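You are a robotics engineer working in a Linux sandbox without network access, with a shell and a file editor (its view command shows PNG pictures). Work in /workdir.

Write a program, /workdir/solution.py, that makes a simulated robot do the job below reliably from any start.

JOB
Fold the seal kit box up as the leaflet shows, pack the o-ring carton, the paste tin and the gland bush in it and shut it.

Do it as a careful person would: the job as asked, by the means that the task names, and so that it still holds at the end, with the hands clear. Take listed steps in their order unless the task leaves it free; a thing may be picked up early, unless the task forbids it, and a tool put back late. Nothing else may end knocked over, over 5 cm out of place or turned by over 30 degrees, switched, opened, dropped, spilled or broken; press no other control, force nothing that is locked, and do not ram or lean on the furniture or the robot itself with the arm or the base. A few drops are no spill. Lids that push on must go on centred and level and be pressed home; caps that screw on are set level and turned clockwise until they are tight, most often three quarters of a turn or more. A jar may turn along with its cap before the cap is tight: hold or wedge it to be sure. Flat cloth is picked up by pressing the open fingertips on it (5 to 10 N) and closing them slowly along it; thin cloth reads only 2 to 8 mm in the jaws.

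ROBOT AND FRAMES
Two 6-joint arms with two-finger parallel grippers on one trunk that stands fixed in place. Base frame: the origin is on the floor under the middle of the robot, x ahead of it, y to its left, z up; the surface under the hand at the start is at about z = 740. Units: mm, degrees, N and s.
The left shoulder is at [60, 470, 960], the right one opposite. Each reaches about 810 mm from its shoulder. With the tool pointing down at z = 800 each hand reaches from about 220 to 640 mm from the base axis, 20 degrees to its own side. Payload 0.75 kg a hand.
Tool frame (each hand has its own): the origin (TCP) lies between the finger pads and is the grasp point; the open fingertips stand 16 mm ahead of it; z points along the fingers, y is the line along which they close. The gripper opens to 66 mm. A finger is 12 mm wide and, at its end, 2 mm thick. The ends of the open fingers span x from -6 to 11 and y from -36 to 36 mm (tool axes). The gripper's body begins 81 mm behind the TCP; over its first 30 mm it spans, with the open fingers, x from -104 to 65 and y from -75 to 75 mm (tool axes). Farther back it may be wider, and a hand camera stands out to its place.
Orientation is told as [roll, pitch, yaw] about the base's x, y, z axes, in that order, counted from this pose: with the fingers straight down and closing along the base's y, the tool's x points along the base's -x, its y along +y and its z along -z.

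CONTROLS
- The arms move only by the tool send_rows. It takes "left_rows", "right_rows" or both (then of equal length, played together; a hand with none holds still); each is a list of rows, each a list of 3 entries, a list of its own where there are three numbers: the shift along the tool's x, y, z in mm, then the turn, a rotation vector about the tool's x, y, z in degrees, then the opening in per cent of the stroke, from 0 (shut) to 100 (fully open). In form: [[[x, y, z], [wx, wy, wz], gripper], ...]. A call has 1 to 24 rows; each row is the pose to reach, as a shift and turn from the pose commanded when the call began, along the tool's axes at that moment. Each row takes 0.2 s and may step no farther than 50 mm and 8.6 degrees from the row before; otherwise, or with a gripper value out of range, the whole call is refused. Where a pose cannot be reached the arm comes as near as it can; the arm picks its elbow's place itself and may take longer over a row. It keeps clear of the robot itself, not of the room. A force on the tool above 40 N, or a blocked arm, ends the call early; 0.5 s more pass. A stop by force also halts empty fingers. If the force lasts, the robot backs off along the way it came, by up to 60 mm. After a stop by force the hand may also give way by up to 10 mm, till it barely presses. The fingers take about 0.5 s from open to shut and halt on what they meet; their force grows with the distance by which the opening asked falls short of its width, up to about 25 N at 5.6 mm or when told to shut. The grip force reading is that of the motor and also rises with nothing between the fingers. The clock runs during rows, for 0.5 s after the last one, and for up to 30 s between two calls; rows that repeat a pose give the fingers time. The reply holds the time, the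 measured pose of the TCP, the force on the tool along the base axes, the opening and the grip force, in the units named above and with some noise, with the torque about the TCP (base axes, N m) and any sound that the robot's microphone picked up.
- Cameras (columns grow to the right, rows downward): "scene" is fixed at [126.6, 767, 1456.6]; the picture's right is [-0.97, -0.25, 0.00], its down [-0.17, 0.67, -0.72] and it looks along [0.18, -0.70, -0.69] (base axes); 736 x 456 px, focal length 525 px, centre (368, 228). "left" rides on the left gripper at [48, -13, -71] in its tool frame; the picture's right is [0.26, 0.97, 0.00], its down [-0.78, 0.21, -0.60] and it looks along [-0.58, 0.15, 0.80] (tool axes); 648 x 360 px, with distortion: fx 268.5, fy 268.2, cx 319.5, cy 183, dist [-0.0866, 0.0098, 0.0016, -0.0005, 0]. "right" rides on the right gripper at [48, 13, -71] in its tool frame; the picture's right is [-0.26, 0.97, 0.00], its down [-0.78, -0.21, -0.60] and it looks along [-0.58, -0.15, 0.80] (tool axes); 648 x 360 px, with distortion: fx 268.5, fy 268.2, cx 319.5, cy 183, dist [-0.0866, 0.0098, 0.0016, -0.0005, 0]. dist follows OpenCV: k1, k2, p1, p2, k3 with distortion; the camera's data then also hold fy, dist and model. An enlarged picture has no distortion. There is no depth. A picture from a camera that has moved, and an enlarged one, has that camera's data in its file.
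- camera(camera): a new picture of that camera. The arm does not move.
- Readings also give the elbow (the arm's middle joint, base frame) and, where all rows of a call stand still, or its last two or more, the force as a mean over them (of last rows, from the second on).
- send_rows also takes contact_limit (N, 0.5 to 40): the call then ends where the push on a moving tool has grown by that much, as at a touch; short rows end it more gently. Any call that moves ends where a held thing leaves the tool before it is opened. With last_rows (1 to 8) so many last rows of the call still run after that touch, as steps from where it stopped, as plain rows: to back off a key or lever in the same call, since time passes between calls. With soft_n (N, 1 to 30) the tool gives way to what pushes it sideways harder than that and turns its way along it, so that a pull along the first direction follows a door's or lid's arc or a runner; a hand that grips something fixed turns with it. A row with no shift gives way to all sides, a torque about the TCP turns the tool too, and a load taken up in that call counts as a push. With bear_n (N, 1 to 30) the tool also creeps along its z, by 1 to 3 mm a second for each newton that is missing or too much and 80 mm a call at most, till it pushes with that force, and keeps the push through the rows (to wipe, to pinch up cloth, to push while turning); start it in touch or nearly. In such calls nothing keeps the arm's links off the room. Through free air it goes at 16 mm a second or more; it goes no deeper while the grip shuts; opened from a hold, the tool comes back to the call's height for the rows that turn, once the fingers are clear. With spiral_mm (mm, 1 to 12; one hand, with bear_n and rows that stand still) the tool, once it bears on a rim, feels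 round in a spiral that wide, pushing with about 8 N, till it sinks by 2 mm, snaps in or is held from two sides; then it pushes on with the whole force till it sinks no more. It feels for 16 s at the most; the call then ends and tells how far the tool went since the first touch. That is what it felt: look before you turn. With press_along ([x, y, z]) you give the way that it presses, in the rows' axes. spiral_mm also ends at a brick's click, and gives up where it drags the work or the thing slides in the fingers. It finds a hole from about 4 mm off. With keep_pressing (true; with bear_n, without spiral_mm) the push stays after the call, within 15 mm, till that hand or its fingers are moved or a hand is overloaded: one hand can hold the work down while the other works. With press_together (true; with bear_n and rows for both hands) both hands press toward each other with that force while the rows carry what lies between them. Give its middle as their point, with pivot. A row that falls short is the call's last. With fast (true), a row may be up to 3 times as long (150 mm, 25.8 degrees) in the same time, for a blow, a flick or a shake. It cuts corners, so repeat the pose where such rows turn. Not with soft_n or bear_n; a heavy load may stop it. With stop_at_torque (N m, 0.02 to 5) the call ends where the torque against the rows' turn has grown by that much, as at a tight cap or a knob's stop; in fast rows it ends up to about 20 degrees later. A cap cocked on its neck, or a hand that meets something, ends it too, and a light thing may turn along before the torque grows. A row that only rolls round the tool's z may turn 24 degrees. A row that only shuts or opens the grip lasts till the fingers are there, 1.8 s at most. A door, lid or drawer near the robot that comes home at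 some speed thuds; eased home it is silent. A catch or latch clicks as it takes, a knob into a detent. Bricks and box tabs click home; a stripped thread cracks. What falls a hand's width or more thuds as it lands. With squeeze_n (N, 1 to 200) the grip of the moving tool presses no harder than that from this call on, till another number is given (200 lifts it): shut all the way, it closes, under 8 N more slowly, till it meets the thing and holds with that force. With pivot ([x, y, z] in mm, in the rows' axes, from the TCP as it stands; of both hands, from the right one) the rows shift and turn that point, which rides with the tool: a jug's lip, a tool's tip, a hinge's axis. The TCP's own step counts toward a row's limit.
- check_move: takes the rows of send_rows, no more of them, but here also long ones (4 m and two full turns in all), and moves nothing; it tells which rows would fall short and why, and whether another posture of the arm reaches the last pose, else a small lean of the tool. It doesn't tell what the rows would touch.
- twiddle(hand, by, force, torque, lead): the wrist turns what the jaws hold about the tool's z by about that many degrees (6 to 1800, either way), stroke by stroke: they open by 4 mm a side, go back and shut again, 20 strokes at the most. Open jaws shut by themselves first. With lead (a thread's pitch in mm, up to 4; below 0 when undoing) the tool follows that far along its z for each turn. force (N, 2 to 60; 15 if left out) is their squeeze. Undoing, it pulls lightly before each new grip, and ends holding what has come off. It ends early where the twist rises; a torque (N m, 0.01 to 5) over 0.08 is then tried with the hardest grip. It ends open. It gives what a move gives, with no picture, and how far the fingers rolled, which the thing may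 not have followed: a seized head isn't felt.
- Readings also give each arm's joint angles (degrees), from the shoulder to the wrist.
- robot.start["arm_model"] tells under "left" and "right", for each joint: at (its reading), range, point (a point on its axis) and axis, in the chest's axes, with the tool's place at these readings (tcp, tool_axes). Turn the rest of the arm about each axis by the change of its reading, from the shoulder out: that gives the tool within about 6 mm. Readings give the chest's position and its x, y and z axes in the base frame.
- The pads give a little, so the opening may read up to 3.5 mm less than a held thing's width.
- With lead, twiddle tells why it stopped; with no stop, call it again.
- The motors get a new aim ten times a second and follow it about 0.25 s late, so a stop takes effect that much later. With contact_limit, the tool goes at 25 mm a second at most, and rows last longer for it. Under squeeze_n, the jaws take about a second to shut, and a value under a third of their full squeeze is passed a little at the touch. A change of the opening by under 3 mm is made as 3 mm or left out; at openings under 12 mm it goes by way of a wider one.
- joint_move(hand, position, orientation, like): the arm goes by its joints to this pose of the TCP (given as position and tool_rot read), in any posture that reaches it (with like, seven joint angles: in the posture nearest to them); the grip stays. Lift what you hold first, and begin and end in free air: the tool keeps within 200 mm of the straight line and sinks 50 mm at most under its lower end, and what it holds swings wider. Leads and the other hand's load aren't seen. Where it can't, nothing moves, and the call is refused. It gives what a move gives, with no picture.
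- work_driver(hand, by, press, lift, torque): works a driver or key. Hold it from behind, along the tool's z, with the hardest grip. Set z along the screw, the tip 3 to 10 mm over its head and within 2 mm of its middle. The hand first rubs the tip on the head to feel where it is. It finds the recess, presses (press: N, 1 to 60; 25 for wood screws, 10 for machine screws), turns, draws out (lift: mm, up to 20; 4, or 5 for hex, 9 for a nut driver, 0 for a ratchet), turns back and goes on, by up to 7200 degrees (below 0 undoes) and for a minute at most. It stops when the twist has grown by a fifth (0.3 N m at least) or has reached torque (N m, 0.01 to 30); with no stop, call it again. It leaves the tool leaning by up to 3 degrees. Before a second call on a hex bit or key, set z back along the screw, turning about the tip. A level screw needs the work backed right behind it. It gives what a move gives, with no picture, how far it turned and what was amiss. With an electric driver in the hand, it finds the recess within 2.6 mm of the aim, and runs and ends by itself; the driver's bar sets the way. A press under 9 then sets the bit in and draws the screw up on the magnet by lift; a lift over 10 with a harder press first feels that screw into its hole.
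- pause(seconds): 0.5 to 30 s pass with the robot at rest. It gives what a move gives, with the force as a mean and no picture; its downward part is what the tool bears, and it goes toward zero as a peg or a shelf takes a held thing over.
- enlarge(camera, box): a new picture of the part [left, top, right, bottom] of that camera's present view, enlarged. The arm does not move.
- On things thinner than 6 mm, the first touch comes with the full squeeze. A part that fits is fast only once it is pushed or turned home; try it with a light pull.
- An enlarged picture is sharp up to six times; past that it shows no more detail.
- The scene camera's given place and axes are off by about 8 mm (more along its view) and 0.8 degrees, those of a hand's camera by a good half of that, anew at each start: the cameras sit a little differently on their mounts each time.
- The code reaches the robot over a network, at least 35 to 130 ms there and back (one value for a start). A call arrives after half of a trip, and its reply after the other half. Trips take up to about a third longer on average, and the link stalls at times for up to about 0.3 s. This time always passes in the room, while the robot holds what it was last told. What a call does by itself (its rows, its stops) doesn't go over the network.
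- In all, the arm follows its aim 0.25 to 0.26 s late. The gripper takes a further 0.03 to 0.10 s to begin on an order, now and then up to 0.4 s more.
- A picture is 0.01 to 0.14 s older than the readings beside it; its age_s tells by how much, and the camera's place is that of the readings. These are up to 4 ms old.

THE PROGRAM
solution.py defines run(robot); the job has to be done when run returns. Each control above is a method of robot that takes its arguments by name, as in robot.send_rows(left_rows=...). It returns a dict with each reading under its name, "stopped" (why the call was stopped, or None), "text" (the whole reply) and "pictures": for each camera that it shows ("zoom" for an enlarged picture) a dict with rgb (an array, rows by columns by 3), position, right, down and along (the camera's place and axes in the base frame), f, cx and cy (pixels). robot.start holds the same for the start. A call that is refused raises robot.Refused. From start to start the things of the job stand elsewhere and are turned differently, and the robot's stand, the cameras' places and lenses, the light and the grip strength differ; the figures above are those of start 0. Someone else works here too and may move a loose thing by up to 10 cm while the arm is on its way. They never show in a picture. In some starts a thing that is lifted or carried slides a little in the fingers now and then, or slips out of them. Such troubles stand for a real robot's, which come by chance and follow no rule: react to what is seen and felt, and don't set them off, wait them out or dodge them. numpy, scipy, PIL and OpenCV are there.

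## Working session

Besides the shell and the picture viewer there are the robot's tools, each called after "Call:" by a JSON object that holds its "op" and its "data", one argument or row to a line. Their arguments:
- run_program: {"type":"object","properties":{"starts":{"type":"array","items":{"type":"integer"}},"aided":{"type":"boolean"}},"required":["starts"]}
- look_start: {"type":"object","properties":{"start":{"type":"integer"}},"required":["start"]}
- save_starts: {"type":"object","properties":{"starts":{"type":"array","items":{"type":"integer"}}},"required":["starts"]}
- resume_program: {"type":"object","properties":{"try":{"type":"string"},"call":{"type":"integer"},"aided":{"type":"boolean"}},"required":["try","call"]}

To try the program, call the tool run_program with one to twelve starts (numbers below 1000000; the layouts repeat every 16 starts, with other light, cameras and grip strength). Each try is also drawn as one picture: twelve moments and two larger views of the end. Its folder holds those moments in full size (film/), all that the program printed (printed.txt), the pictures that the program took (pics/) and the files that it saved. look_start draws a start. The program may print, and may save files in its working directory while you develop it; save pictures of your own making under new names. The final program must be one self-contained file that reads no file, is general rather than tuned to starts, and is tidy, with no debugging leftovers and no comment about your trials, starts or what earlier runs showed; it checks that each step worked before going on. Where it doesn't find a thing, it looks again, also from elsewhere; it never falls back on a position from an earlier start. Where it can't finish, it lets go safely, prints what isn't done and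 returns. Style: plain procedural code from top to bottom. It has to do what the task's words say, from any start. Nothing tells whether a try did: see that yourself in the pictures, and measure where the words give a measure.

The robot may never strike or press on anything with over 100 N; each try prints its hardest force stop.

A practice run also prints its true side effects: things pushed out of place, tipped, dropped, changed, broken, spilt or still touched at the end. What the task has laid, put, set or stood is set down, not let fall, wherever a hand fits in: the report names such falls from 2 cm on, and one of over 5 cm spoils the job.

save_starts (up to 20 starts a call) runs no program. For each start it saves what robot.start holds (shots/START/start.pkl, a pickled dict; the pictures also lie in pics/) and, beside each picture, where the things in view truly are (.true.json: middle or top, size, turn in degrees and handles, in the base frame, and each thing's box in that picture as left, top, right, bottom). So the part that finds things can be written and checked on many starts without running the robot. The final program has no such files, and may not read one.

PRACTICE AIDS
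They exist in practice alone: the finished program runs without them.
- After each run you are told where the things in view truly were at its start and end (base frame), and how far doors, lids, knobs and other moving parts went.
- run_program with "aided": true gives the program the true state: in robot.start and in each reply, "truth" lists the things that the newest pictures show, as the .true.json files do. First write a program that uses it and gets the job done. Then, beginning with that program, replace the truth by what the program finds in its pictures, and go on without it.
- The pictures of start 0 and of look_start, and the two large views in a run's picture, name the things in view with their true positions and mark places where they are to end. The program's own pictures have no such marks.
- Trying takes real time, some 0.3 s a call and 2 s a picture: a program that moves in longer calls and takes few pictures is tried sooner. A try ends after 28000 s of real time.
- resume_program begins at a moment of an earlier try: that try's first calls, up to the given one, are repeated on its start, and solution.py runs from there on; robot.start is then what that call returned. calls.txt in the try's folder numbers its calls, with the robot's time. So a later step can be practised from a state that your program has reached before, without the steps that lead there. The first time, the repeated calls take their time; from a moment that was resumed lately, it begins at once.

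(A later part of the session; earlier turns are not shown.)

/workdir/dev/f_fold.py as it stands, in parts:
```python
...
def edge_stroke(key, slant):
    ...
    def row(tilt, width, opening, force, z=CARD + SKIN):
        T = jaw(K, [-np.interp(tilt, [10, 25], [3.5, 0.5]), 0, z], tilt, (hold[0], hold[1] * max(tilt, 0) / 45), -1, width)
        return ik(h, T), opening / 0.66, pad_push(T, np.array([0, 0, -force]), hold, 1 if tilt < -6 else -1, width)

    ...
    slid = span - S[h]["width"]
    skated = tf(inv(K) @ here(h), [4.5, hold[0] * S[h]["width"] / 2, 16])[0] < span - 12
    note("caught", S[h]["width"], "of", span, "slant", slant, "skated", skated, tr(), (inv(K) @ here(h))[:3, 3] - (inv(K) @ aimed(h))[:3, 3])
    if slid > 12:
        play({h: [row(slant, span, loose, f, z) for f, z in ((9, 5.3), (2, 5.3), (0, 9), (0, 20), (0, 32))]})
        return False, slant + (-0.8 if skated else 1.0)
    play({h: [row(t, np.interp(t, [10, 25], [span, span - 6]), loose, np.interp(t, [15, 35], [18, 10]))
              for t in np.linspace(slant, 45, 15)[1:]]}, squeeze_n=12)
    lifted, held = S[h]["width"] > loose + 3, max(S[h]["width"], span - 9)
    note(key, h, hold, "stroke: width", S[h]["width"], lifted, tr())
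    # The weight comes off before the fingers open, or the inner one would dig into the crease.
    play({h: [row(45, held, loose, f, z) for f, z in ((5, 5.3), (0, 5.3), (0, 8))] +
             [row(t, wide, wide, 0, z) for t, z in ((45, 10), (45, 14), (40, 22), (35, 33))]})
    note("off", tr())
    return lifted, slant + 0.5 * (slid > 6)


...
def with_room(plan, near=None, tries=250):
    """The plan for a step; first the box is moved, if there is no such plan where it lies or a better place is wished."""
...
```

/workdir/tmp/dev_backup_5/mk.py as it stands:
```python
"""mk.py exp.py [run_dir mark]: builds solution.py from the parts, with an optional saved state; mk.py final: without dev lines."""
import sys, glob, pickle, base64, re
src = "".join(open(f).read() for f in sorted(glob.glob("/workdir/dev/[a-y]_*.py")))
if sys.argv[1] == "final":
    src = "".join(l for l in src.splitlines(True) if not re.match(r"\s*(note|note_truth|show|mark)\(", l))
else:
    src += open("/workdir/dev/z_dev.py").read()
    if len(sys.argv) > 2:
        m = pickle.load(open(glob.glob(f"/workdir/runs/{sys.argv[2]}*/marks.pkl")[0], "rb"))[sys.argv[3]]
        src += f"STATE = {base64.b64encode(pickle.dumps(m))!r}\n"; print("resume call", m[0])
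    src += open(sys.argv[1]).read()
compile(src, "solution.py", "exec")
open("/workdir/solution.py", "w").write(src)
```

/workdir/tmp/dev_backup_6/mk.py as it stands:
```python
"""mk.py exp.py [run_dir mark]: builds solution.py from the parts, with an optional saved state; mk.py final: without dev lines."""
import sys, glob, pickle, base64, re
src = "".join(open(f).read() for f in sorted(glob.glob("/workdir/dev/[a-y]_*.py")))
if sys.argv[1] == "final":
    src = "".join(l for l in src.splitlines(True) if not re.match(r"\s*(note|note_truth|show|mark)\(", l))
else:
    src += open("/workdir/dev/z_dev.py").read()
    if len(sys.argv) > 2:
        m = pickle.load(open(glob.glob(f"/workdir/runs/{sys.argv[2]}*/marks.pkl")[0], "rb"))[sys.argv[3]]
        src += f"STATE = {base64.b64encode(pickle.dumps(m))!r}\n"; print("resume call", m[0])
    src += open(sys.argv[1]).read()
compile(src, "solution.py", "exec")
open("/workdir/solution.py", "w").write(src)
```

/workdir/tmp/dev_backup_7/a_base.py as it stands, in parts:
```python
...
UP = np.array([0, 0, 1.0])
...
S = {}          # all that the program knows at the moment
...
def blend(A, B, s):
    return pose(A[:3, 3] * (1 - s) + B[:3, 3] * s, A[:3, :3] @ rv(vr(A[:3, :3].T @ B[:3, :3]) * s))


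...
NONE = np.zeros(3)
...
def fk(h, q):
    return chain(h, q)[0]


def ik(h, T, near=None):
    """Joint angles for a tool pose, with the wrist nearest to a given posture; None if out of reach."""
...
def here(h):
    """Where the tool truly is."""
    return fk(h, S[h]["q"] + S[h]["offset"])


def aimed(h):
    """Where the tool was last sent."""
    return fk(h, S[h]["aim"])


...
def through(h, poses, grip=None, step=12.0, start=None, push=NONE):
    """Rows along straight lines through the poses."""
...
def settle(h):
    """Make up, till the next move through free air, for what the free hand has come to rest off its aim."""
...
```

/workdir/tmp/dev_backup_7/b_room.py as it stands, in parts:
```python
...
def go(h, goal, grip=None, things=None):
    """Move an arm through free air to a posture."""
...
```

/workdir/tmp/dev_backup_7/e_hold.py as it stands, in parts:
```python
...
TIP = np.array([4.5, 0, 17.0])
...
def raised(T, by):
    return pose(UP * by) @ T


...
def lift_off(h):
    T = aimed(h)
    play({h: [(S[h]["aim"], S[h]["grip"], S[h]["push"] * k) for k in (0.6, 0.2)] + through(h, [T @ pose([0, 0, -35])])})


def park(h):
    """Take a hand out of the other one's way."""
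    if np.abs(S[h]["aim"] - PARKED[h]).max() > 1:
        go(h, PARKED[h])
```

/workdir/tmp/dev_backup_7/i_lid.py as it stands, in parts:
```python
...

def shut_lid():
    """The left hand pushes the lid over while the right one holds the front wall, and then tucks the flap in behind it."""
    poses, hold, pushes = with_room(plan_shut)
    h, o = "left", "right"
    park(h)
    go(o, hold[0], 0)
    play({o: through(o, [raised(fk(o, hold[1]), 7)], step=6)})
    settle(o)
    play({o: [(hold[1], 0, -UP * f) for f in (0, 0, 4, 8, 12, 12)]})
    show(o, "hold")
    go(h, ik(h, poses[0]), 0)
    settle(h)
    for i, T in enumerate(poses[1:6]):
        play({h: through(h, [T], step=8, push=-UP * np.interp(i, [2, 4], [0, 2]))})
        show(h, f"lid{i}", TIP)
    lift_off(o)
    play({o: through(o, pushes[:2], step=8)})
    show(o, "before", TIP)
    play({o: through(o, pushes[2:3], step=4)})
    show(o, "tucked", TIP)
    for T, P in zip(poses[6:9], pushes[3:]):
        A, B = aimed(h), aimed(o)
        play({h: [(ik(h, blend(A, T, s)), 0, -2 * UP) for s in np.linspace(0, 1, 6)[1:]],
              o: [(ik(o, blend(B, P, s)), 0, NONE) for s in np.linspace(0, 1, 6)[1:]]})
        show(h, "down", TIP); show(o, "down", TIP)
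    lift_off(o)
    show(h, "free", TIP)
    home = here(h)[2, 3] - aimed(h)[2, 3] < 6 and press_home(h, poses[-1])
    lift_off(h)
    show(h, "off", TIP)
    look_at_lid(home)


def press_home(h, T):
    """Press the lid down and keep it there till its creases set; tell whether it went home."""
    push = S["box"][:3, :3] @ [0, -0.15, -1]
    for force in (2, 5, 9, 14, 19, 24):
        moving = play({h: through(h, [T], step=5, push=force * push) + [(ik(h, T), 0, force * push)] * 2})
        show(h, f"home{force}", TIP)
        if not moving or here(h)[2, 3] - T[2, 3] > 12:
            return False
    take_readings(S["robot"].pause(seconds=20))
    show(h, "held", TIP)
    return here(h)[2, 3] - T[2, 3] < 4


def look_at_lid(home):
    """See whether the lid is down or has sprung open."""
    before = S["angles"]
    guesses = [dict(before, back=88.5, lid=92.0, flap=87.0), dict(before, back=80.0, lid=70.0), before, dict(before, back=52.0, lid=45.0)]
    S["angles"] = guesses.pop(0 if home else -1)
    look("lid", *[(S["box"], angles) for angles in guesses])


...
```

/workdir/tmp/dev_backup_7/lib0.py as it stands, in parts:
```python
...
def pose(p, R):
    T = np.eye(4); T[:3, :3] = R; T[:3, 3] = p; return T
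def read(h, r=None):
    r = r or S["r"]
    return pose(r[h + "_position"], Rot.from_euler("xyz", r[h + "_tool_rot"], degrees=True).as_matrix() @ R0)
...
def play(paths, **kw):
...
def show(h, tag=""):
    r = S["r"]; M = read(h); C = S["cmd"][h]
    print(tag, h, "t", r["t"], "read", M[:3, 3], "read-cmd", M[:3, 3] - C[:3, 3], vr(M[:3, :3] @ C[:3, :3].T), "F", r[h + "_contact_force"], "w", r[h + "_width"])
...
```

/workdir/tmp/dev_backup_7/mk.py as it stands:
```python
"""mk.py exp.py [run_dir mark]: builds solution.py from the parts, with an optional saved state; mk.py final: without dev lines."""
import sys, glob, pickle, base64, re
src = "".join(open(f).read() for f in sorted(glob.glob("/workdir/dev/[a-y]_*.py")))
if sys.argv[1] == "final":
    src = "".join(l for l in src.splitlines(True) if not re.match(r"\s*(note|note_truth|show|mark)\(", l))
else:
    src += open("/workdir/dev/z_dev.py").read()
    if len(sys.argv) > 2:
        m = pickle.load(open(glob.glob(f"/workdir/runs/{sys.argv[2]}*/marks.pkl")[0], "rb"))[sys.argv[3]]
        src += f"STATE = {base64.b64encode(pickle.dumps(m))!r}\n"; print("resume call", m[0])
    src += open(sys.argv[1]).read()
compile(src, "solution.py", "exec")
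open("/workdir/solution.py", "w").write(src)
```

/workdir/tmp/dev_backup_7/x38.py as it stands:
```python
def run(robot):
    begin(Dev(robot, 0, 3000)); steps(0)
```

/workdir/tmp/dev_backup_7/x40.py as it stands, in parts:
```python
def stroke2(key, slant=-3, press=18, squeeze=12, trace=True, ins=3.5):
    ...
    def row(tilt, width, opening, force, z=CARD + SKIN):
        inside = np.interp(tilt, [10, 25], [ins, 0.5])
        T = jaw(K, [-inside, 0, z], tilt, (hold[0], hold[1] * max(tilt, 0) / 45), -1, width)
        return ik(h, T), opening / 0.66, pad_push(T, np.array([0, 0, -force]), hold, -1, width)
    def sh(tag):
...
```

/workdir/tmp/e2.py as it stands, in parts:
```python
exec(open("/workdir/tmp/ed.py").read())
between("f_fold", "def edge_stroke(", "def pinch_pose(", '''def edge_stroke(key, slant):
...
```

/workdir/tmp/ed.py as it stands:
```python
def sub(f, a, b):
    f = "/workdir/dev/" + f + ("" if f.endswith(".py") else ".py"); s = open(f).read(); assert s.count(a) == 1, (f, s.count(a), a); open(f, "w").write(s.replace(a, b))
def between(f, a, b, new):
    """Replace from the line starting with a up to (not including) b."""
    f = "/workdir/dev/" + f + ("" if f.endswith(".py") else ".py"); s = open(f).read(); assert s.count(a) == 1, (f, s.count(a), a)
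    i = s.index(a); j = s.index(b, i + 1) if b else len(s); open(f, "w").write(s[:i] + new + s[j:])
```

```bash
cd /workdir && python3 - <<'E'
exec(open("/workdir/tmp/ed.py").read())
sub("f_fold", "hold, 1 if tilt < -6 else -1, width)", "hold, -1, width)")
sub("f_fold", "    lifted, held = S[h][\"width\"] > loose + 3, max(S[h][\"width\"], span - 9)\n", "    lifted = S[h][\"width\"] > loose + 3\n")
sub("f_fold", "[row(45, held, loose, f, z) for f, z", "[row(45, span - 6, loose, f, z) for f, z")
between("i_lid", "def shut_lid():", "def press_home", '''def shut_lid():
    """The left hand pushes the lid over while the right one holds the front wall, and then tucks the flap in behind it."""
    poses, hold, pushes = with_room(plan_shut)
    h, o = "left", "right"
    park(h)
    go(o, hold[0], 0)
    play({o: through(o, [raised(fk(o, hold[1]), 7)], step=6)})
    settle(o)
    play({o: [(hold[1], 0, -UP * f) for f in (0, 0, 4, 8, 12, 12)]})
    show(o, "hold")
    go(h, ik(h, poses[0]), 0)
    settle(h)
    for T, force in zip(poses[1:6], (0, 0, 0, 1, 2)):
        play({h: through(h, [T], step=8, push=-UP * force)})
        show(h, "lid", TIP)
    wings_in = is_down(h, poses[5], 12)
    if not wings_in:
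        play({h: through(h, poses[4:0:-1], step=8)})
    lift_off(o)
    home = wings_in and tuck_flap(h, o, poses[6:9], pushes) and press_home(h, poses[-1])
    lift_off(h)
    show(h, "off", TIP)
    look_at_lid(home)


def is_down(h, T, within):
    """Whether a hand that presses the lid has sunk to a pose."""
    return here(h)[2, 3] - T[2, 3] < within


def tuck_flap(h, o, poses, pushes):
    """One hand bends the flap in while the other lowers the lid; tell whether the flap went in behind the front wall."""
    play({o: through(o, pushes[:2], step=8)})
    show(o, "before", TIP)
    play({o: through(o, pushes[2:3], step=4)})
    show(o, "tucked", TIP)
    for T, P in zip(poses, pushes[3:]):
        A, B = aimed(h), aimed(o)
        play({h: [(ik(h, blend(A, T, s)), 0, -2 * UP) for s in np.linspace(0, 1, 6)[1:]],
              o: [(ik(o, blend(B, P, s)), 0, NONE) for s in np.linspace(0, 1, 6)[1:]]})
        show(h, "down", TIP)
        if not is_down(h, T, 12):
            break
    lift_off(o)
    show(h, "free", TIP)
    return is_down(h, poses[-1], 6)


''')
sub("i_lid", "if not moving or here(h)[2, 3] - T[2, 3] > 12:", "if not moving or not is_down(h, T, 12):")
sub("i_lid", "    return here(h)[2, 3] - T[2, 3] < 4\n", "    return is_down(h, T, 4)\n")
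E
python3 dev/mk.py dev/x38.py && (timeout 400 python3 dev/fake.py 12 | tail -3) ; cat tmp/sim.py | head -60
```

```text
MARK shut_box call 584 t 0.0
DONE
calls 585
"""Planning only: runs the job on a layout with ideal arms and an ideal box."""
exec(open('/workdir/tmp/st.py').read())
import json, time
LEAF=json.load(open("/workdir/tmp/leaf.json"))
def nothing(*a,**k): pass
mark=show=snap=nothing; tr=lambda:""; _p=print; print=nothing; LOG=[]
def note(*a):
    if a[0]=="drag to": LOG.append(f"[{S['step']}>{a[1].astype(int).tolist()},{a[2]}{' FLAT' if a[4]=='floor' else ''}]")
    if a[0]=="aside": LOG.append(f"[aside {a[1]} {a[2].astype(int).tolist()}]")
def follow(targets,resume,**k):
    for h in targets:
        S[h]["q"]=S[h]["aim"]; S[h]["width"]=max(S.get("thick",2),S[h]["grip"]*.66)
        if joint_room(h,S[h]["q"])<-4: LOG.append(f"!JOINT{h[0]}:{S['step']}")
    return True
take_readings=nothing
class R:
    def pause(s,seconds): pass
def view_box(h,ways,key,whole=False,_v=view_box):
    v=_v(h,ways,key,whole)
    if not v: LOG.append(f"!NOVIEW{h[0]}{len(ways)}:{key}")
    return v
def with_slopes(v): return v
def note_truth(key): pass
def track(views,key,box,a):
    a=dict(a)
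    if key=="inner" and a["front"]<10: a.update(inner=19,top=1)
    elif key in FLAPS and a[key]<16: a[key]=22
    return 1,0.8,box,a
def find_item(name): return True
take_picture=nothing
def seek(name,*a,**k): S["thick"]=ITEMS[name][1]*(S["angles"]["lid"]<50); return S["items"][name],float(S["angles"]["lid"]<50)
_seat=seat
def seat(*a):
    S["fake"]=S.get("fake",0)+1; S["clicks"]+=2; S["thick"]=8.5; _seat(*a)
    if S["fake"]==1: S["angles"].update(front=52,top=41,inner=48)
_lg=let_go
def let_go(*a): S["thick"]=2; _lg(*a)
for f in ("edge_stroke","overfold","fold_ear","raise_front","roll_front","roll_again","press_ridge","rock","pack","shut_lid"):
    def wrap(g,f=f):
        def w(*a): S["thick"]=8.5 if f=="rock" else 2; S["step"]=f[:6]+(":"+"".join(x[0] for x in a[0].split()) if a and isinstance(a[0],str) else ""); return g(*a)
        return w
    globals()[f]=wrap(globals()[f])
def setup(st):
    S.clear(); r=R(); r.start=pickle.load(open(f'/workdir/shots/{st}/start.pkl','rb')); S["robot"]=r
    S.update(robot=r,angles=dict.fromkeys(PANELS,0.0),spare=0,berth=8,step="",picks={},clicks=0,clearness=.75)
    for h in HANDS: S[h]=dict(offset=np.zeros(6),base=np.eye(4),q=PARKED[h],width=66,grip=100,force=NONE,seat=inv(read_pose(h,r.start))@given_pose(r.start["pictures"][h])); rebase(h)
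    th={t["name"]:t for c in ("scene","left","right") for t in json.load(open(f"/workdir/shots/{st}/pics/000_{c}.true.json"))["things"]}
    P=lambda t:pose([*t["centre"][:2],740],rz(t["yaw"]))
    S["box"]=P(th["seal kit box"]); S["items"]={k:P(th[k]) for k in ITEMS}
    S["fixtures"]=fixture_shapes(pose([*LEAF[str(st)][:2],740],rz(LEAF[str(st)][2])),pose(np.array(th["jack ram"]["centre"])*[1,1,0]+[80,-10,769])); S["left end"]=box_shape()[0][2][:,1].max()
if __name__=="__main__":
  for st in map(int,sys.argv[1:]):
    setup(st); LOG.clear(); t=time.time()
    try:
        for _,step in STEPS[2:]: step()
        res="ok"
    except Failed as e:
        res=f"FAIL {S['step']} {e} at {footing()[:2,3]} {yaw_of(footing()):.0f}"; pickle.dump({k:v for k,v in S.items() if k!="robot"},open(f"/workdir/tmp/fail{st}.pkl","wb"))
    _p(st,res,f"{time.time()-t:.0f}s"," ".join(LOG),flush=True)
```

```bash
cd /workdir && (timeout 560 python3 tmp/sim.py 0 1 2 3 4 5 6 7 > tmp/s1.txt 2>&1 & timeout 560 python3 tmp/sim.py 8 9 10 11 12 13 14 15 > tmp/s2.txt 2>&1; wait); cat tmp/s1.txt tmp/s2.txt | cut -c1-260
```

```text
0 ok 19s [edge_s:n>[395, 200],3] [fold_e:fbe>[370, 210],5] [roll_f>[360, 40],20] [roll_a>[360, 20],20] [rock>[390, 70],3]
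1 ok 20s [edge_s:n>[395, 220],3] [fold_e:fbe>[370, 210],5] [roll_f>[360, 100],26] [roll_a>[330, 120],20] [rock>[390, 110],3] [pack:oc>[350, 75],20]
2 ok 20s [edge_s:n>[395, 200],3] [fold_e:fbe>[370, 210],5] [roll_f>[360, 100],26] [roll_a>[330, 120],20] [rock>[390, 70],3]
3 ok 20s [edge_s:n>[395, 200],3] [fold_e:fbe>[370, 210],5] [roll_f>[360, 40],20] [roll_a>[360, 20],20] [rock>[390, 70],3]
4 ok 24s [edge_s:n>[380, 200],3] [edge_s:n>[380, 240],9] [fold_e:fbe>[370, 210],5] [roll_f>[360, 40],20] [roll_a>[345, 20],14] [rock>[375, 70],3] [edge_s:fw>[375, 70],9] [edge_s:nw>[390, 70],3]
5 ok 23s [edge_s:n>[395, 200],3] [fold_e:fbe>[370, 210],5] [roll_f>[360, 40],26] [roll_a>[330, 120],20] [rock>[390, 70],3] [pack:oc>[350, 55],8]
6 ok 58s [edge_s:n>[380, 200],3] [edge_s:n>[395, 200],-3] [fold_e:fbe>[370, 210],5] [fold_e:nfe>[355, 210],-1] [roll_f>[360, 40],2] [roll_a>[315, 140],14] [rock>[375, 70],3] [edge_s:nw>[389, 70],3]
7 ok 34s [edge_s:n>[395, 240],3] [fold_e:fbe>[370, 230],5] [raise_>[370, 230],-1] [roll_f>[330, 140],20] [rock>[390, 110],-9] [aside o-ring carton [260, -210]] [pack:oc>[335, 55],8]
8 ok 21s [edge_s:n>[380, 200],9] [roll_f>[360, 40],20] [roll_a>[360, 20],20] [rock>[375, 70],3] [edge_s:fw>[360, 70],3] [edge_s:fw>[344, 70],3] [edge_s:nw>[359, 70],-3] [edge_s:nw>[374, 70],-3]
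9 ok 51s [edge_s:f>[385, 210],11] [fold_e:fbe>[370, 210],5] [roll_f>[375, 100],26] [roll_a>[360, 140],26] [rock>[405, 90],3] [aside paste tin [320, -160]] [pack:oc>[350, 55],8]
10 ok 31s [edge_s:n>[395, 200],3] [fold_e:fbe>[370, 210],5] [roll_f>[375, 80],26] [roll_a>[360, 40],2] [rock>[390, 70],3]
11 ok 20s [edge_s:n>[395, 200],3] [fold_e:fbe>[370, 210],5] [roll_f>[375, 80],26] [roll_a>[330, 120],20] [rock>[390, 70],3]
12 ok 18s [edge_s:n>[395, 200],3] [fold_e:fbe>[370, 210],5] [roll_f>[360, 40],20] [roll_a>[360, 20],20] [rock>[390, 70],3]
13 ok 18s [edge_s:n>[395, 200],3] [fold_e:fbe>[370, 210],5] [roll_f>[360, 40],20] [roll_a>[360, 20],20] [rock>[390, 70],3]
14 ok 18s [edge_s:n>[380, 220],3] [edge_s:n>[395, 219],-3] [fold_e:fbe>[370, 210],5] [roll_f>[330, 120],20] [rock>[375, 90],3] [edge_s:nw>[390, 90],3] [pack:oc>[350, 75],8]
15 ok 14s [edge_s:n>[395, 200],3] [fold_e:fbe>[370, 210],5] [roll_f>[375, 80],26] [roll_a>[345, 120],26] [rock>[390, 70],3]
```

```bash
cd /workdir && python3 dev/mk.py dev/x38.py && tail -2 solution.py
```

```text
def run(robot):
    begin(Dev(robot, 0, 3000)); steps(0)
```

Call:
{"op": "run_program", "data": {
  "starts": [149,152,155,151,153,150,148,158,145,154,144,159],
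  "aided": true
}}

```text
start 149: the program ran to its end; ended at 1572 s after 654 calls; force stops 0; side effects: none; picture: runs/081_start149/film.png
truly, at the start (base frame, mm): seal kit box middle [399.0, 102.0, 741.0], turned 16.0 degrees; o-ring carton middle [274.0, -108.0, 750.0], turned 17.0 degrees; seal kit box inside top [398.0, 104.0, 743.0], turned 16.0 degrees; paste tin middle [496.0, -179.0, 749.0], turned -55.0 degrees; gland bush middle [637.0, -136.0, 750.0], turned -26.0 degrees; jack ram middle [432.0, -307.0, 820.0], turned -90.0 degrees; wiper ring middle [344.0, -309.0, 769.0], turned -90.0 degrees; oil tank middle [512.0, -317.0, 808.0], turned -90.0 degrees; seal kit box inner wall middle [443.0, -56.0, 741.0], turned to -0.0 degrees (shut 90.0, open 0.0); jack parts board middle [424.0, -359.0, 755.0], turned -90.0 degrees; seal kit box left front ear middle [320.0, -31.0, 741.0], turned to -0.0 degrees (shut 90.0, open 0.0); seal kit box wall top middle [436.0, -29.0, 741.0], turned to -0.0 degrees (shut 90.0, open 0.0); top nut middle [424.0, -399.0, 771.0], turned -90.0 degrees; tank o-ring middle [332.0, -404.0, 769.0], turned -90.0 degrees; seal kit box left side middle [291.0, 72.0, 741.0], turned to 0.0 degrees (shut 90.0, open 0.0); seal kit box front wall middle [428.0, -1.0, 741.0], turned to -0.0 degrees (shut 90.0, open 0.0)
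truly, at the end (base frame, mm): seal kit box inside top [358.0, 61.0, 743.0], turned 8.0 degrees; jack ram middle [432.0, -307.0, 820.0], turned -90.0 degrees; tank o-ring middle [332.0, -404.0, 769.0], turned -90.0 degrees; wiper ring middle [344.0, -309.0, 769.0], turned -90.0 degrees; top nut middle [424.0, -399.0, 771.0], turned -90.0 degrees; oil tank middle [512.0, -317.0, 808.0], turned -90.0 degrees; ram cylinder middle [516.0, -407.0, 805.0], turned -90.0 degrees; jack parts board middle [424.0, -359.0, 755.0], turned -90.0 degrees; seal kit box back wall middle [346.0, 141.0, 767.0], turned to 87.7 degrees (shut 90.0, open 0.0); seal kit box left back ear middle [290.0, 129.0, 767.0], turned to 89.5 degrees (shut 90.0, open 0.0); jack base middle [439.0, -590.0, 788.0], turned -90.0 degrees; seal kit box lid middle [357.0, 66.0, 789.0], turned to 94.8 degrees (shut 90.0, open 0.0); seal kit box right lid wing middle [439.0, 76.0, 769.0], turned to 88.0 degrees (shut 90.0, open 0.0); seal kit box right side middle [444.0, 72.0, 767.0], turned to 89.7 degrees (shut 90.0, open 0.0); seal kit box left lid wing middle [276.0, 52.0, 769.0], turned to 88.0 degrees (shut 90.0, open 0.0)
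truly, parts that move: seal kit box inner wall turns from 90 (shut) to 0 (open) degrees: -0 at the start, -0.1 to 110.3 on the way, 89.5 at the end; seal kit box left front ear turns from 90 (shut) to 0 (open) degrees: -0 at the start, -43.7 to 147.8 on the way, 89.6 at the end; seal kit box wall top turns from 90 (shut) to 0 (open) degrees: -0 at the start, -0.6 to 97.2 on the way, 89.7 at the end; seal kit box left side turns from 90 (shut) to 0 (open) degrees: 0 at the start, 0 to 152.2 on the way, 90 at the end; seal kit box front wall turns from 90 (shut) to 0 (open) degrees: -0 at the start, -2.3 to 90.5 on the way, 89.4 at the end; seal kit box left back ear turns from 90 (shut) to 0 (open) degrees: 0 at the start, -44.1 to 148 on the way, 89.5 at the end; seal kit box back wall turns from 90 (shut) to 0 (open) degrees: -0 at the start, -1.2 to 90.9 on the way, 87.7 at the end; seal kit box lid turns from 90 (shut) to 0 (open) degrees: 0 at the start, -1.4 to 94.9 on the way, 94.8 at the end
DONE

start 152: the program ran to its end; ended at 1542 s after 643 calls; force stops 0; side effects: none; picture: runs/081_start152/film.png
truly, at the start (base frame, mm): seal kit box middle [327.0, 69.0, 741.0], turned 11.0 degrees; o-ring carton middle [529.0, -208.0, 750.0], turned 18.0 degrees; seal kit box inside top [326.0, 71.0, 743.0], turned 11.0 degrees; paste tin middle [356.0, -185.0, 749.0], turned -154.0 degrees; gland bush middle [249.0, -192.0, 750.0], turned -139.0 degrees; jack ram middle [382.0, -307.0, 820.0], turned -90.0 degrees; oil tank middle [462.0, -317.0, 808.0], turned -90.0 degrees; ram cylinder middle [466.0, -407.0, 805.0], turned -90.0 degrees; wiper ring middle [294.0, -309.0, 769.0], turned -90.0 degrees; top nut middle [374.0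, -399.0, 771.0], turned -90.0 degrees; jack parts board middle [374.0, -359.0, 755.0], turned -90.0 degrees; seal kit box left side middle [216.0, 48.0, 741.0], turned to 0.0 degrees (shut 90.0, open 0.0); seal kit box front wall middle [347.0, -36.0, 741.0], turned to -0.0 degrees (shut 90.0, open 0.0); seal kit box left front ear middle [237.0, -57.0, 741.0], turned to -0.0 degrees (shut 90.0, open 0.0); seal kit box wall top middle [352.0, -64.0, 741.0], turned to -0.0 degrees (shut 90.0, open 0.0); tank o-ring middle [282.0, -404.0, 769.0], turned -90.0 degrees
truly, at the end (base frame, mm): seal kit box middle [373.0, 70.0, 741.0], turned -2.0 degrees; seal kit box inside top [373.0, 72.0, 743.0], turned -2.0 degrees; jack ram middle [382.0, -307.0, 820.0], turned -90.0 degrees; oil tank middle [462.0, -317.0, 808.0], turned -90.0 degrees; ram cylinder middle [466.0, -407.0, 805.0], turned -90.0 degrees; top nut middle [374.0, -399.0, 771.0], turned -90.0 degrees; tank o-ring middle [282.0, -404.0, 769.0], turned -90.0 degrees; wiper ring middle [294.0, -309.0, 769.0], turned -90.0 degrees; jack parts board middle [374.0, -359.0, 755.0], turned -90.0 degrees; seal kit box left back ear middle [319.0, 151.0, 767.0], turned to 89.5 degrees (shut 90.0, open 0.0); seal kit box back wall middle [377.0, 153.0, 767.0], turned to 87.7 degrees (shut 90.0, open 0.0); jack base middle [389.0, -590.0, 788.0], turned -90.0 degrees; seal kit box leaflet middle [608.0, 183.0, 873.0], turned -86.0 degrees; seal kit box lid middle [374.0, 78.0, 790.0], turned to 94.5 degrees (shut 90.0, open 0.0); seal kit box left lid wing middle [291.0, 78.0, 770.0], turned to 88.0 degrees (shut 90.0, open 0.0); seal kit box left side middle [287.0, 74.0, 767.0], turned to 89.7 degrees (shut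 90.0, open 0.0)
truly, parts that move: seal kit box left side turns from 90 (shut) to 0 (open) degrees: 0 at the start, 0 to 149 on the way, 89.7 at the end; seal kit box front wall turns from 90 (shut) to 0 (open) degrees: -0 at the start, -1.8 to 90.6 on the way, 89.4 at the end; seal kit box left front ear turns from 90 (shut) to 0 (open) degrees: -0 at the start, -30.4 to 147.7 on the way, 89.6 at the end; seal kit box wall top turns from 90 (shut) to 0 (open) degrees: -0 at the start, -0.5 to 97.2 on the way, 90.8 at the end; seal kit box back wall turns from 90 (shut) to 0 (open) degrees: -0 at the start, -1.6 to 91.2 on the way, 87.7 at the end; seal kit box right back ear turns from 90 (shut) to 0 (open) degrees: 0 at the start, -31.7 to 148 on the way, 89.5 at the end; seal kit box right side turns from 90 (shut) to 0 (open) degrees: 0 at the start, 0 to 149.6 on the way, 89.7 at the end; seal kit box left back ear turns from 90 (shut) to 0 (open) degrees: 0 at the start, -30.9 to 148.4 on the way, 89.5 at the end
DONE

start 155: the program ran to its end; ended at 1647 s after 690 calls; force stops 0; side effects: none; picture: runs/081_start155/film.png
truly, at the start (base frame, mm): seal kit box middle [429.0, 153.0, 741.0], turned 0.0 degrees; o-ring carton middle [336.0, -106.0, 750.0], turned -105.0 degrees; seal kit box inside top [429.0, 155.0, 743.0], turned 0.0 degrees; paste tin middle [562.0, -99.0, 749.0], turned 111.0 degrees; gland bush middle [432.0, -113.0, 750.0], turned 32.0 degrees; jack ram middle [432.0, -307.0, 820.0], turned -90.0 degrees; wiper ring middle [344.0, -309.0, 769.0], turned -90.0 degrees; oil tank middle [512.0, -317.0, 808.0], turned -90.0 degrees; jack parts board middle [424.0, -359.0, 755.0], turned -90.0 degrees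; seal kit box inner wall middle [428.0, -12.0, 741.0], turned to -0.0 degrees (shut 90.0, open 0.0); top nut middle [424.0, -399.0, 771.0], turned -90.0 degrees; seal kit box left side middle [317.0, 154.0, 741.0], turned to 0.0 degrees (shut 90.0, open 0.0); tank o-ring middle [332.0, -404.0, 769.0], turned -90.0 degrees; seal kit box wall top middle [428.0, 17.0, 741.0], turned to -0.0 degrees (shut 90.0, open 0.0); ram cylinder middle [516.0, -407.0, 805.0], turned -90.0 degrees; seal kit box left front ear middle [316.0, 46.0, 741.0], turned to -0.0 degrees (shut 90.0, open 0.0)
truly, at the end (base frame, mm): seal kit box middle [403.0, 74.0, 741.0], turned 4.0 degrees; seal kit box inside top [403.0, 75.0, 743.0], turned 4.0 degrees; jack ram middle [432.0, -307.0, 820.0], turned -90.0 degrees; tank o-ring middle [332.0, -404.0, 769.0], turned -90.0 degrees; wiper ring middle [344.0, -309.0, 769.0], turned -90.0 degrees; top nut middle [424.0, -399.0, 771.0], turned -90.0 degrees; oil tank middle [512.0, -317.0, 808.0], turned -90.0 degrees; ram cylinder middle [516.0, -407.0, 805.0], turned -90.0 degrees; jack parts board middle [424.0, -359.0, 755.0], turned -90.0 degrees; seal kit box left back ear middle [340.0, 148.0, 767.0], turned to 89.5 degrees (shut 90.0, open 0.0); seal kit box back wall middle [397.0, 156.0, 767.0], turned to 87.7 degrees (shut 90.0, open 0.0); jack base middle [439.0, -590.0, 788.0], turned -90.0 degrees; seal kit box lid middle [402.0, 81.0, 789.0], turned to 94.7 degrees (shut 90.0, open 0.0); seal kit box left lid wing middle [321.0, 73.0, 769.0], turned to 90.6 degrees (shut 90.0, open 0.0); seal kit box left side middle [316.0, 68.0, 767.0], turned to 89.7 degrees (shut 90.0, open 0.0); seal kit box right lid wing middle [485.0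, 84.0, 770.0], turned to 89.0 degrees (shut 90.0, open 0.0)
truly, parts that move: seal kit box inner wall turns from 90 (shut) to 0 (open) degrees: -0 at the start, -0 to 109.4 on the way, 88 at the end; seal kit box left side turns from 90 (shut) to 0 (open) degrees: 0 at the start, 0 to 148.6 on the way, 89.7 at the end; seal kit box wall top turns from 90 (shut) to 0 (open) degrees: -0 at the start, -0.7 to 97.4 on the way, 91.2 at the end; seal kit box left front ear turns from 90 (shut) to 0 (open) degrees: -0 at the start, -27.9 to 147.6 on the way, 89.6 at the end; seal kit box left back ear turns from 90 (shut) to 0 (open) degrees: 0 at the start, -28 to 148 on the way, 89.5 at the end; seal kit box front wall turns from 90 (shut) to 0 (open) degrees: -0 at the start, -2.8 to 90.7 on the way, 89.4 at the end; seal kit box back wall turns from 90 (shut) to 0 (open) degrees: -0 at the start, -1.1 to 89.5 on the way, 87.7 at the end; seal kit box right back ear turns from 90 (shut) to 0 (open) degrees: 0 at the start, -36.9 to 147.3 on the way, 89.5 at the end
DONE

start 151: the program ran to its end; ended at 1860 s after 774 calls; force stops 0; side effects: none; picture: runs/081_start151/film.png
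truly, at the start (base frame, mm): seal kit box middle [370.0, 237.0, 741.0], turned -4.0 degrees; o-ring carton middle [361.0, -25.0, 750.0], turned 69.0 degrees; seal kit box inside top [370.0, 238.0, 743.0], turned -4.0 degrees; paste tin middle [570.0, -27.0, 749.0], turned -74.0 degrees; gland bush middle [451.0, -92.0, 750.0], turned -108.0 degrees; jack ram middle [482.0, -207.0, 820.0], turned -90.0 degrees; wiper ring middle [394.0, -209.0, 769.0], turned -90.0 degrees; seal kit box inner wall middle [359.0, 72.0, 741.0], turned to -0.0 degrees (shut 90.0, open 0.0); seal kit box wall top middle [361.0, 101.0, 741.0], turned to -0.0 degrees (shut 90.0, open 0.0); seal kit box front wall middle [363.0, 129.0, 741.0], turned to -0.0 degrees (shut 90.0, open 0.0); oil tank middle [562.0, -217.0, 808.0], turned -90.0 degrees; seal kit box left side middle [258.0, 244.0, 741.0], turned to -0.0 degrees (shut 90.0, open 0.0); seal kit box right side middle [482.0, 229.0, 741.0], turned to 0.0 degrees (shut 90.0, open 0.0); tank o-ring middle [382.0, -304.0, 769.0], turned -90.0 degrees; seal kit box left front ear middle [251.0, 137.0, 741.0], turned to -0.0 degrees (shut 90.0, open 0.0); seal kit box back wall middle [377.0, 344.0, 741.0], turned to -0.0 degrees (shut 90.0, open 0.0)
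truly, at the end (base frame, mm): seal kit box middle [351.0, 113.0, 741.0], turned 8.0 degrees; tank o-ring middle [382.0, -304.0, 769.0], turned -90.0 degrees; jack ram middle [482.0, -207.0, 820.0], turned -90.0 degrees; top nut middle [474.0, -299.0, 771.0], turned -90.0 degrees; wiper ring middle [394.0, -209.0, 769.0], turned -90.0 degrees; seal kit box back wall middle [339.0, 195.0, 767.0], turned to 87.7 degrees (shut 90.0, open 0.0); ram cylinder middle [566.0, -307.0, 805.0], turned -90.0 degrees; seal kit box left back ear middle [282.0, 183.0, 767.0], turned to 89.5 degrees (shut 90.0, open 0.0); jack parts board middle [474.0, -259.0, 755.0], turned -90.0 degrees; jack base middle [489.0, -490.0, 788.0], turned -90.0 degrees; oil tank middle [562.0, -217.0, 808.0], turned -90.0 degrees; seal kit box lid middle [350.0, 120.0, 790.0], turned to 94.5 degrees (shut 90.0, open 0.0); seal kit box right lid wing middle [431.0, 129.0, 770.0], turned to 91.2 degrees (shut 90.0, open 0.0); seal kit box right side middle [437.0, 125.0, 767.0], turned to 89.7 degrees (shut 90.0, open 0.0); seal kit box left lid wing middle [269.0, 106.0, 770.0], turned to 91.0 degrees (shut 90.0, open 0.0); seal kit box left side middle [265.0, 101.0, 767.0], turned to 89.7 degrees (shut 90.0, open 0.0)
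truly, parts that move: seal kit box inner wall turns from 90 (shut) to 0 (open) degrees: -0 at the start, -0 to 108.4 on the way, 91.2 at the end; seal kit box wall top turns from 90 (shut) to 0 (open) degrees: -0 at the start, -0.5 to 91.5 on the way, 88 at the end; seal kit box front wall turns from 90 (shut) to 0 (open) degrees: -0 at the start, -4.8 to 90.6 on the way, 89.4 at the end; seal kit box left side turns from 90 (shut) to 0 (open) degrees: -0 at the start, -0 to 149.1 on the way, 89.7 at the end; seal kit box right side turns from 90 (shut) to 0 (open) degrees: 0 at the start, 0 to 149.5 on the way, 89.7 at the end; seal kit box left front ear turns from 90 (shut) to 0 (open) degrees: -0 at the start, -30.2 to 147.6 on the way, 89.6 at the end; seal kit box back wall turns from 90 (shut) to 0 (open) degrees: -0 at the start, -1.2 to 90.5 on the way, 87.7 at the end; seal kit box right front ear turns from 90 (shut) to 0 (open) degrees: -0 at the start, -31 to 148.5 on the way, 89.6 at the end
DONE

start 153: the program ran to its end; ended at 1578 s after 638 calls; force stops 0; side effects: none; picture: runs/081_start153/film.png
truly, at the start (base frame, mm): seal kit box middle [432.0, 154.0, 741.0], turned -6.0 degrees; o-ring carton middle [434.0, -125.0, 750.0], turned 94.0 degrees; seal kit box inside top [433.0, 155.0, 743.0], turned -6.0 degrees; paste tin middle [294.0, -25.0, 749.0], turned 124.0 degrees; gland bush middle [618.0, -99.0, 750.0], turned -25.0 degrees; jack ram middle [432.0, -257.0, 820.0], turned -90.0 degrees; wiper ring middle [344.0, -259.0, 769.0], turned -90.0 degrees; oil tank middle [512.0, -267.0, 808.0], turned -90.0 degrees; seal kit box left front ear middle [310.0, 59.0, 741.0], turned to -0.0 degrees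 (shut 90.0, open 0.0); tank o-ring middle [332.0, -354.0, 769.0], turned -90.0 degrees; seal kit box left side middle [321.0, 166.0, 741.0], turned to 0.0 degrees (shut 90.0, open 0.0); jack parts board middle [424.0, -309.0, 755.0], turned -90.0 degrees; seal kit box inner wall middle [415.0, -10.0, 741.0], turned to -0.0 degrees (shut 90.0, open 0.0); top nut middle [424.0, -349.0, 771.0], turned -90.0 degrees; seal kit box front wall middle [421.0, 47.0, 741.0], turned to -0.0 degrees (shut 90.0, open 0.0); seal kit box wall top middle [418.0, 18.0, 741.0], turned to -0.0 degrees (shut 90.0, open 0.0)
truly, at the end (base frame, mm): seal kit box middle [348.0, 59.0, 741.0], turned 8.0 degrees; jack ram middle [432.0, -257.0, 820.0], turned -90.0 degrees; tank o-ring middle [332.0, -354.0, 769.0], turned -90.0 degrees; top nut middle [424.0, -349.0, 771.0], turned -90.0 degrees; wiper ring middle [344.0, -259.0, 769.0], turned -90.0 degrees; ram cylinder middle [516.0, -357.0, 805.0], turned -90.0 degrees; oil tank middle [512.0, -267.0, 808.0], turned -90.0 degrees; jack parts board middle [424.0, -309.0, 755.0], turned -90.0 degrees; jack base middle [439.0, -540.0, 788.0], turned -90.0 degrees; seal kit box back wall middle [336.0, 141.0, 767.0], turned to 87.6 degrees (shut 90.0, open 0.0); seal kit box left back ear middle [279.0, 128.0, 767.0], turned to 89.5 degrees (shut 90.0, open 0.0); seal kit box lid middle [347.0, 66.0, 790.0], turned to 94.4 degrees (shut 90.0, open 0.0); seal kit box right lid wing middle [429.0, 75.0, 770.0], turned to 88.7 degrees (shut 90.0, open 0.0); seal kit box right side middle [433.0, 71.0, 767.0], turned to 89.7 degrees (shut 90.0, open 0.0); seal kit box wall top middle [359.0, -19.0, 793.0], turned to 89.6 degrees (shut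 90.0, open 0.0)
truly, parts that move: seal kit box left front ear turns from 90 (shut) to 0 (open) degrees: -0 at the start, -30.5 to 147.7 on the way, 89.6 at the end; seal kit box left side turns from 90 (shut) to 0 (open) degrees: 0 at the start, 0 to 149 on the way, 89.7 at the end; seal kit box inner wall turns from 90 (shut) to 0 (open) degrees: -0 at the start, -0 to 109.7 on the way, 89.6 at the end; seal kit box front wall turns from 90 (shut) to 0 (open) degrees: -0 at the start, -3.9 to 90.6 on the way, 89.4 at the end; seal kit box wall top turns from 90 (shut) to 0 (open) degrees: -0 at the start, -0.5 to 96.6 on the way, 89.6 at the end; seal kit box left back ear turns from 90 (shut) to 0 (open) degrees: 0 at the start, -31 to 147.8 on the way, 89.5 at the end; seal kit box back wall turns from 90 (shut) to 0 (open) degrees: -0 at the start, -1.3 to 90.6 on the way, 87.6 at the end; seal kit box lid turns from 90 (shut) to 0 (open) degrees: 0 at the start, -1.6 to 94.6 on the way, 94.4 at the end
DONE

start 150: the program ran to its end; ended at 2453 s after 939 calls; force stops 3, the hardest at 45 N; side effects: none; picture: runs/081_start150/film.png
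truly, at the start (base frame, mm): seal kit box middle [297.0, 114.0, 741.0], turned 22.0 degrees; o-ring carton middle [232.0, -237.0, 750.0], turned 16.0 degrees; seal kit box inside top [297.0, 116.0, 743.0], turned 22.0 degrees; paste tin middle [366.0, -128.0, 749.0], turned 112.0 degrees; gland bush middle [326.0, -233.0, 750.0], turned 139.0 degrees; jack ram middle [382.0, -357.0, 820.0], turned -90.0 degrees; oil tank middle [462.0, -367.0, 808.0], turned -90.0 degrees; ram cylinder middle [466.0, -457.0, 805.0], turned -90.0 degrees; seal kit box front wall middle [337.0, 14.0, 741.0], turned to -0.0 degrees (shut 90.0, open 0.0); seal kit box left side middle [193.0, 73.0, 741.0], turned to 0.0 degrees (shut 90.0, open 0.0); seal kit box left front ear middle [233.0, -27.0, 741.0], turned to -0.0 degrees (shut 90.0, open 0.0); seal kit box wall top middle [348.0, -12.0, 741.0], turned to -0.0 degrees (shut 90.0, open 0.0); jack parts board middle [374.0, -409.0, 755.0], turned -90.0 degrees; top nut middle [374.0, -449.0, 771.0], turned -90.0 degrees; seal kit box inner wall middle [358.0, -39.0, 741.0], turned to -0.0 degrees (shut 90.0, open 0.0); seal kit box right side middle [402.0, 155.0, 741.0], turned to -0.0 degrees (shut 90.0, open 0.0)
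truly, at the end (base frame, mm): seal kit box middle [396.0, 55.0, 741.0], turned 2.0 degrees; seal kit box inside top [396.0, 57.0, 743.0], turned 2.0 degrees; jack ram middle [382.0, -357.0, 820.0], turned -90.0 degrees; oil tank middle [462.0, -367.0, 808.0], turned -90.0 degrees; wiper ring middle [294.0, -359.0, 769.0], turned -90.0 degrees; ram cylinder middle [466.0, -457.0, 805.0], turned -90.0 degrees; top nut middle [374.0, -449.0, 771.0], turned -90.0 degrees; tank o-ring middle [282.0, -454.0, 769.0], turned -90.0 degrees; jack parts board middle [374.0, -409.0, 755.0], turned -90.0 degrees; seal kit box left back ear middle [335.0, 132.0, 767.0], turned to 89.5 degrees (shut 90.0, open 0.0); seal kit box back wall middle [393.0, 138.0, 767.0], turned to 87.6 degrees (shut 90.0, open 0.0); seal kit box lid middle [396.0, 62.0, 790.0], turned to 94.0 degrees (shut 90.0, open 0.0); jack base middle [389.0, -640.0, 788.0], turned -90.0 degrees; seal kit box left lid wing middle [313.0, 57.0, 771.0], turned to 88.0 degrees (shut 90.0, open 0.0); seal kit box left side middle [310.0, 52.0, 767.0], turned to 89.7 degrees (shut 90.0, open 0.0)
truly, parts that move: seal kit box front wall turns from 90 (shut) to 0 (open) degrees: -0 at the start, -1.6 to 90.5 on the way, 89.4 at the end; seal kit box left side turns from 90 (shut) to 0 (open) degrees: 0 at the start, 0 to 149.2 on the way, 89.7 at the end; seal kit box left front ear turns from 90 (shut) to 0 (open) degrees: -0 at the start, -31 to 147.7 on the way, 89.6 at the end; seal kit box wall top turns from 90 (shut) to 0 (open) degrees: -0 at the start, -0.6 to 97.1 on the way, 89.7 at the end; seal kit box inner wall turns from 90 (shut) to 0 (open) degrees: -0 at the start, -0.1 to 110.2 on the way,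 89.5 at the end; seal kit box right side turns from 90 (shut) to 0 (open) degrees: -0 at the start, -0 to 150.8 on the way, 91.1 at the end; seal kit box back wall turns from 90 (shut) to 0 (open) degrees: -0 at the start, -1.3 to 90.5 on the way, 87.6 at the end; seal kit box right back ear turns from 90 (shut) to 0 (open) degrees: 0 at the start, -38.3 to 147.8 on the way, 89.5 at the end
DONE

start 148: the program ran to its end; ended at 1664 s after 676 calls; force stops 0; side effects: none; picture: runs/081_start148/film.png
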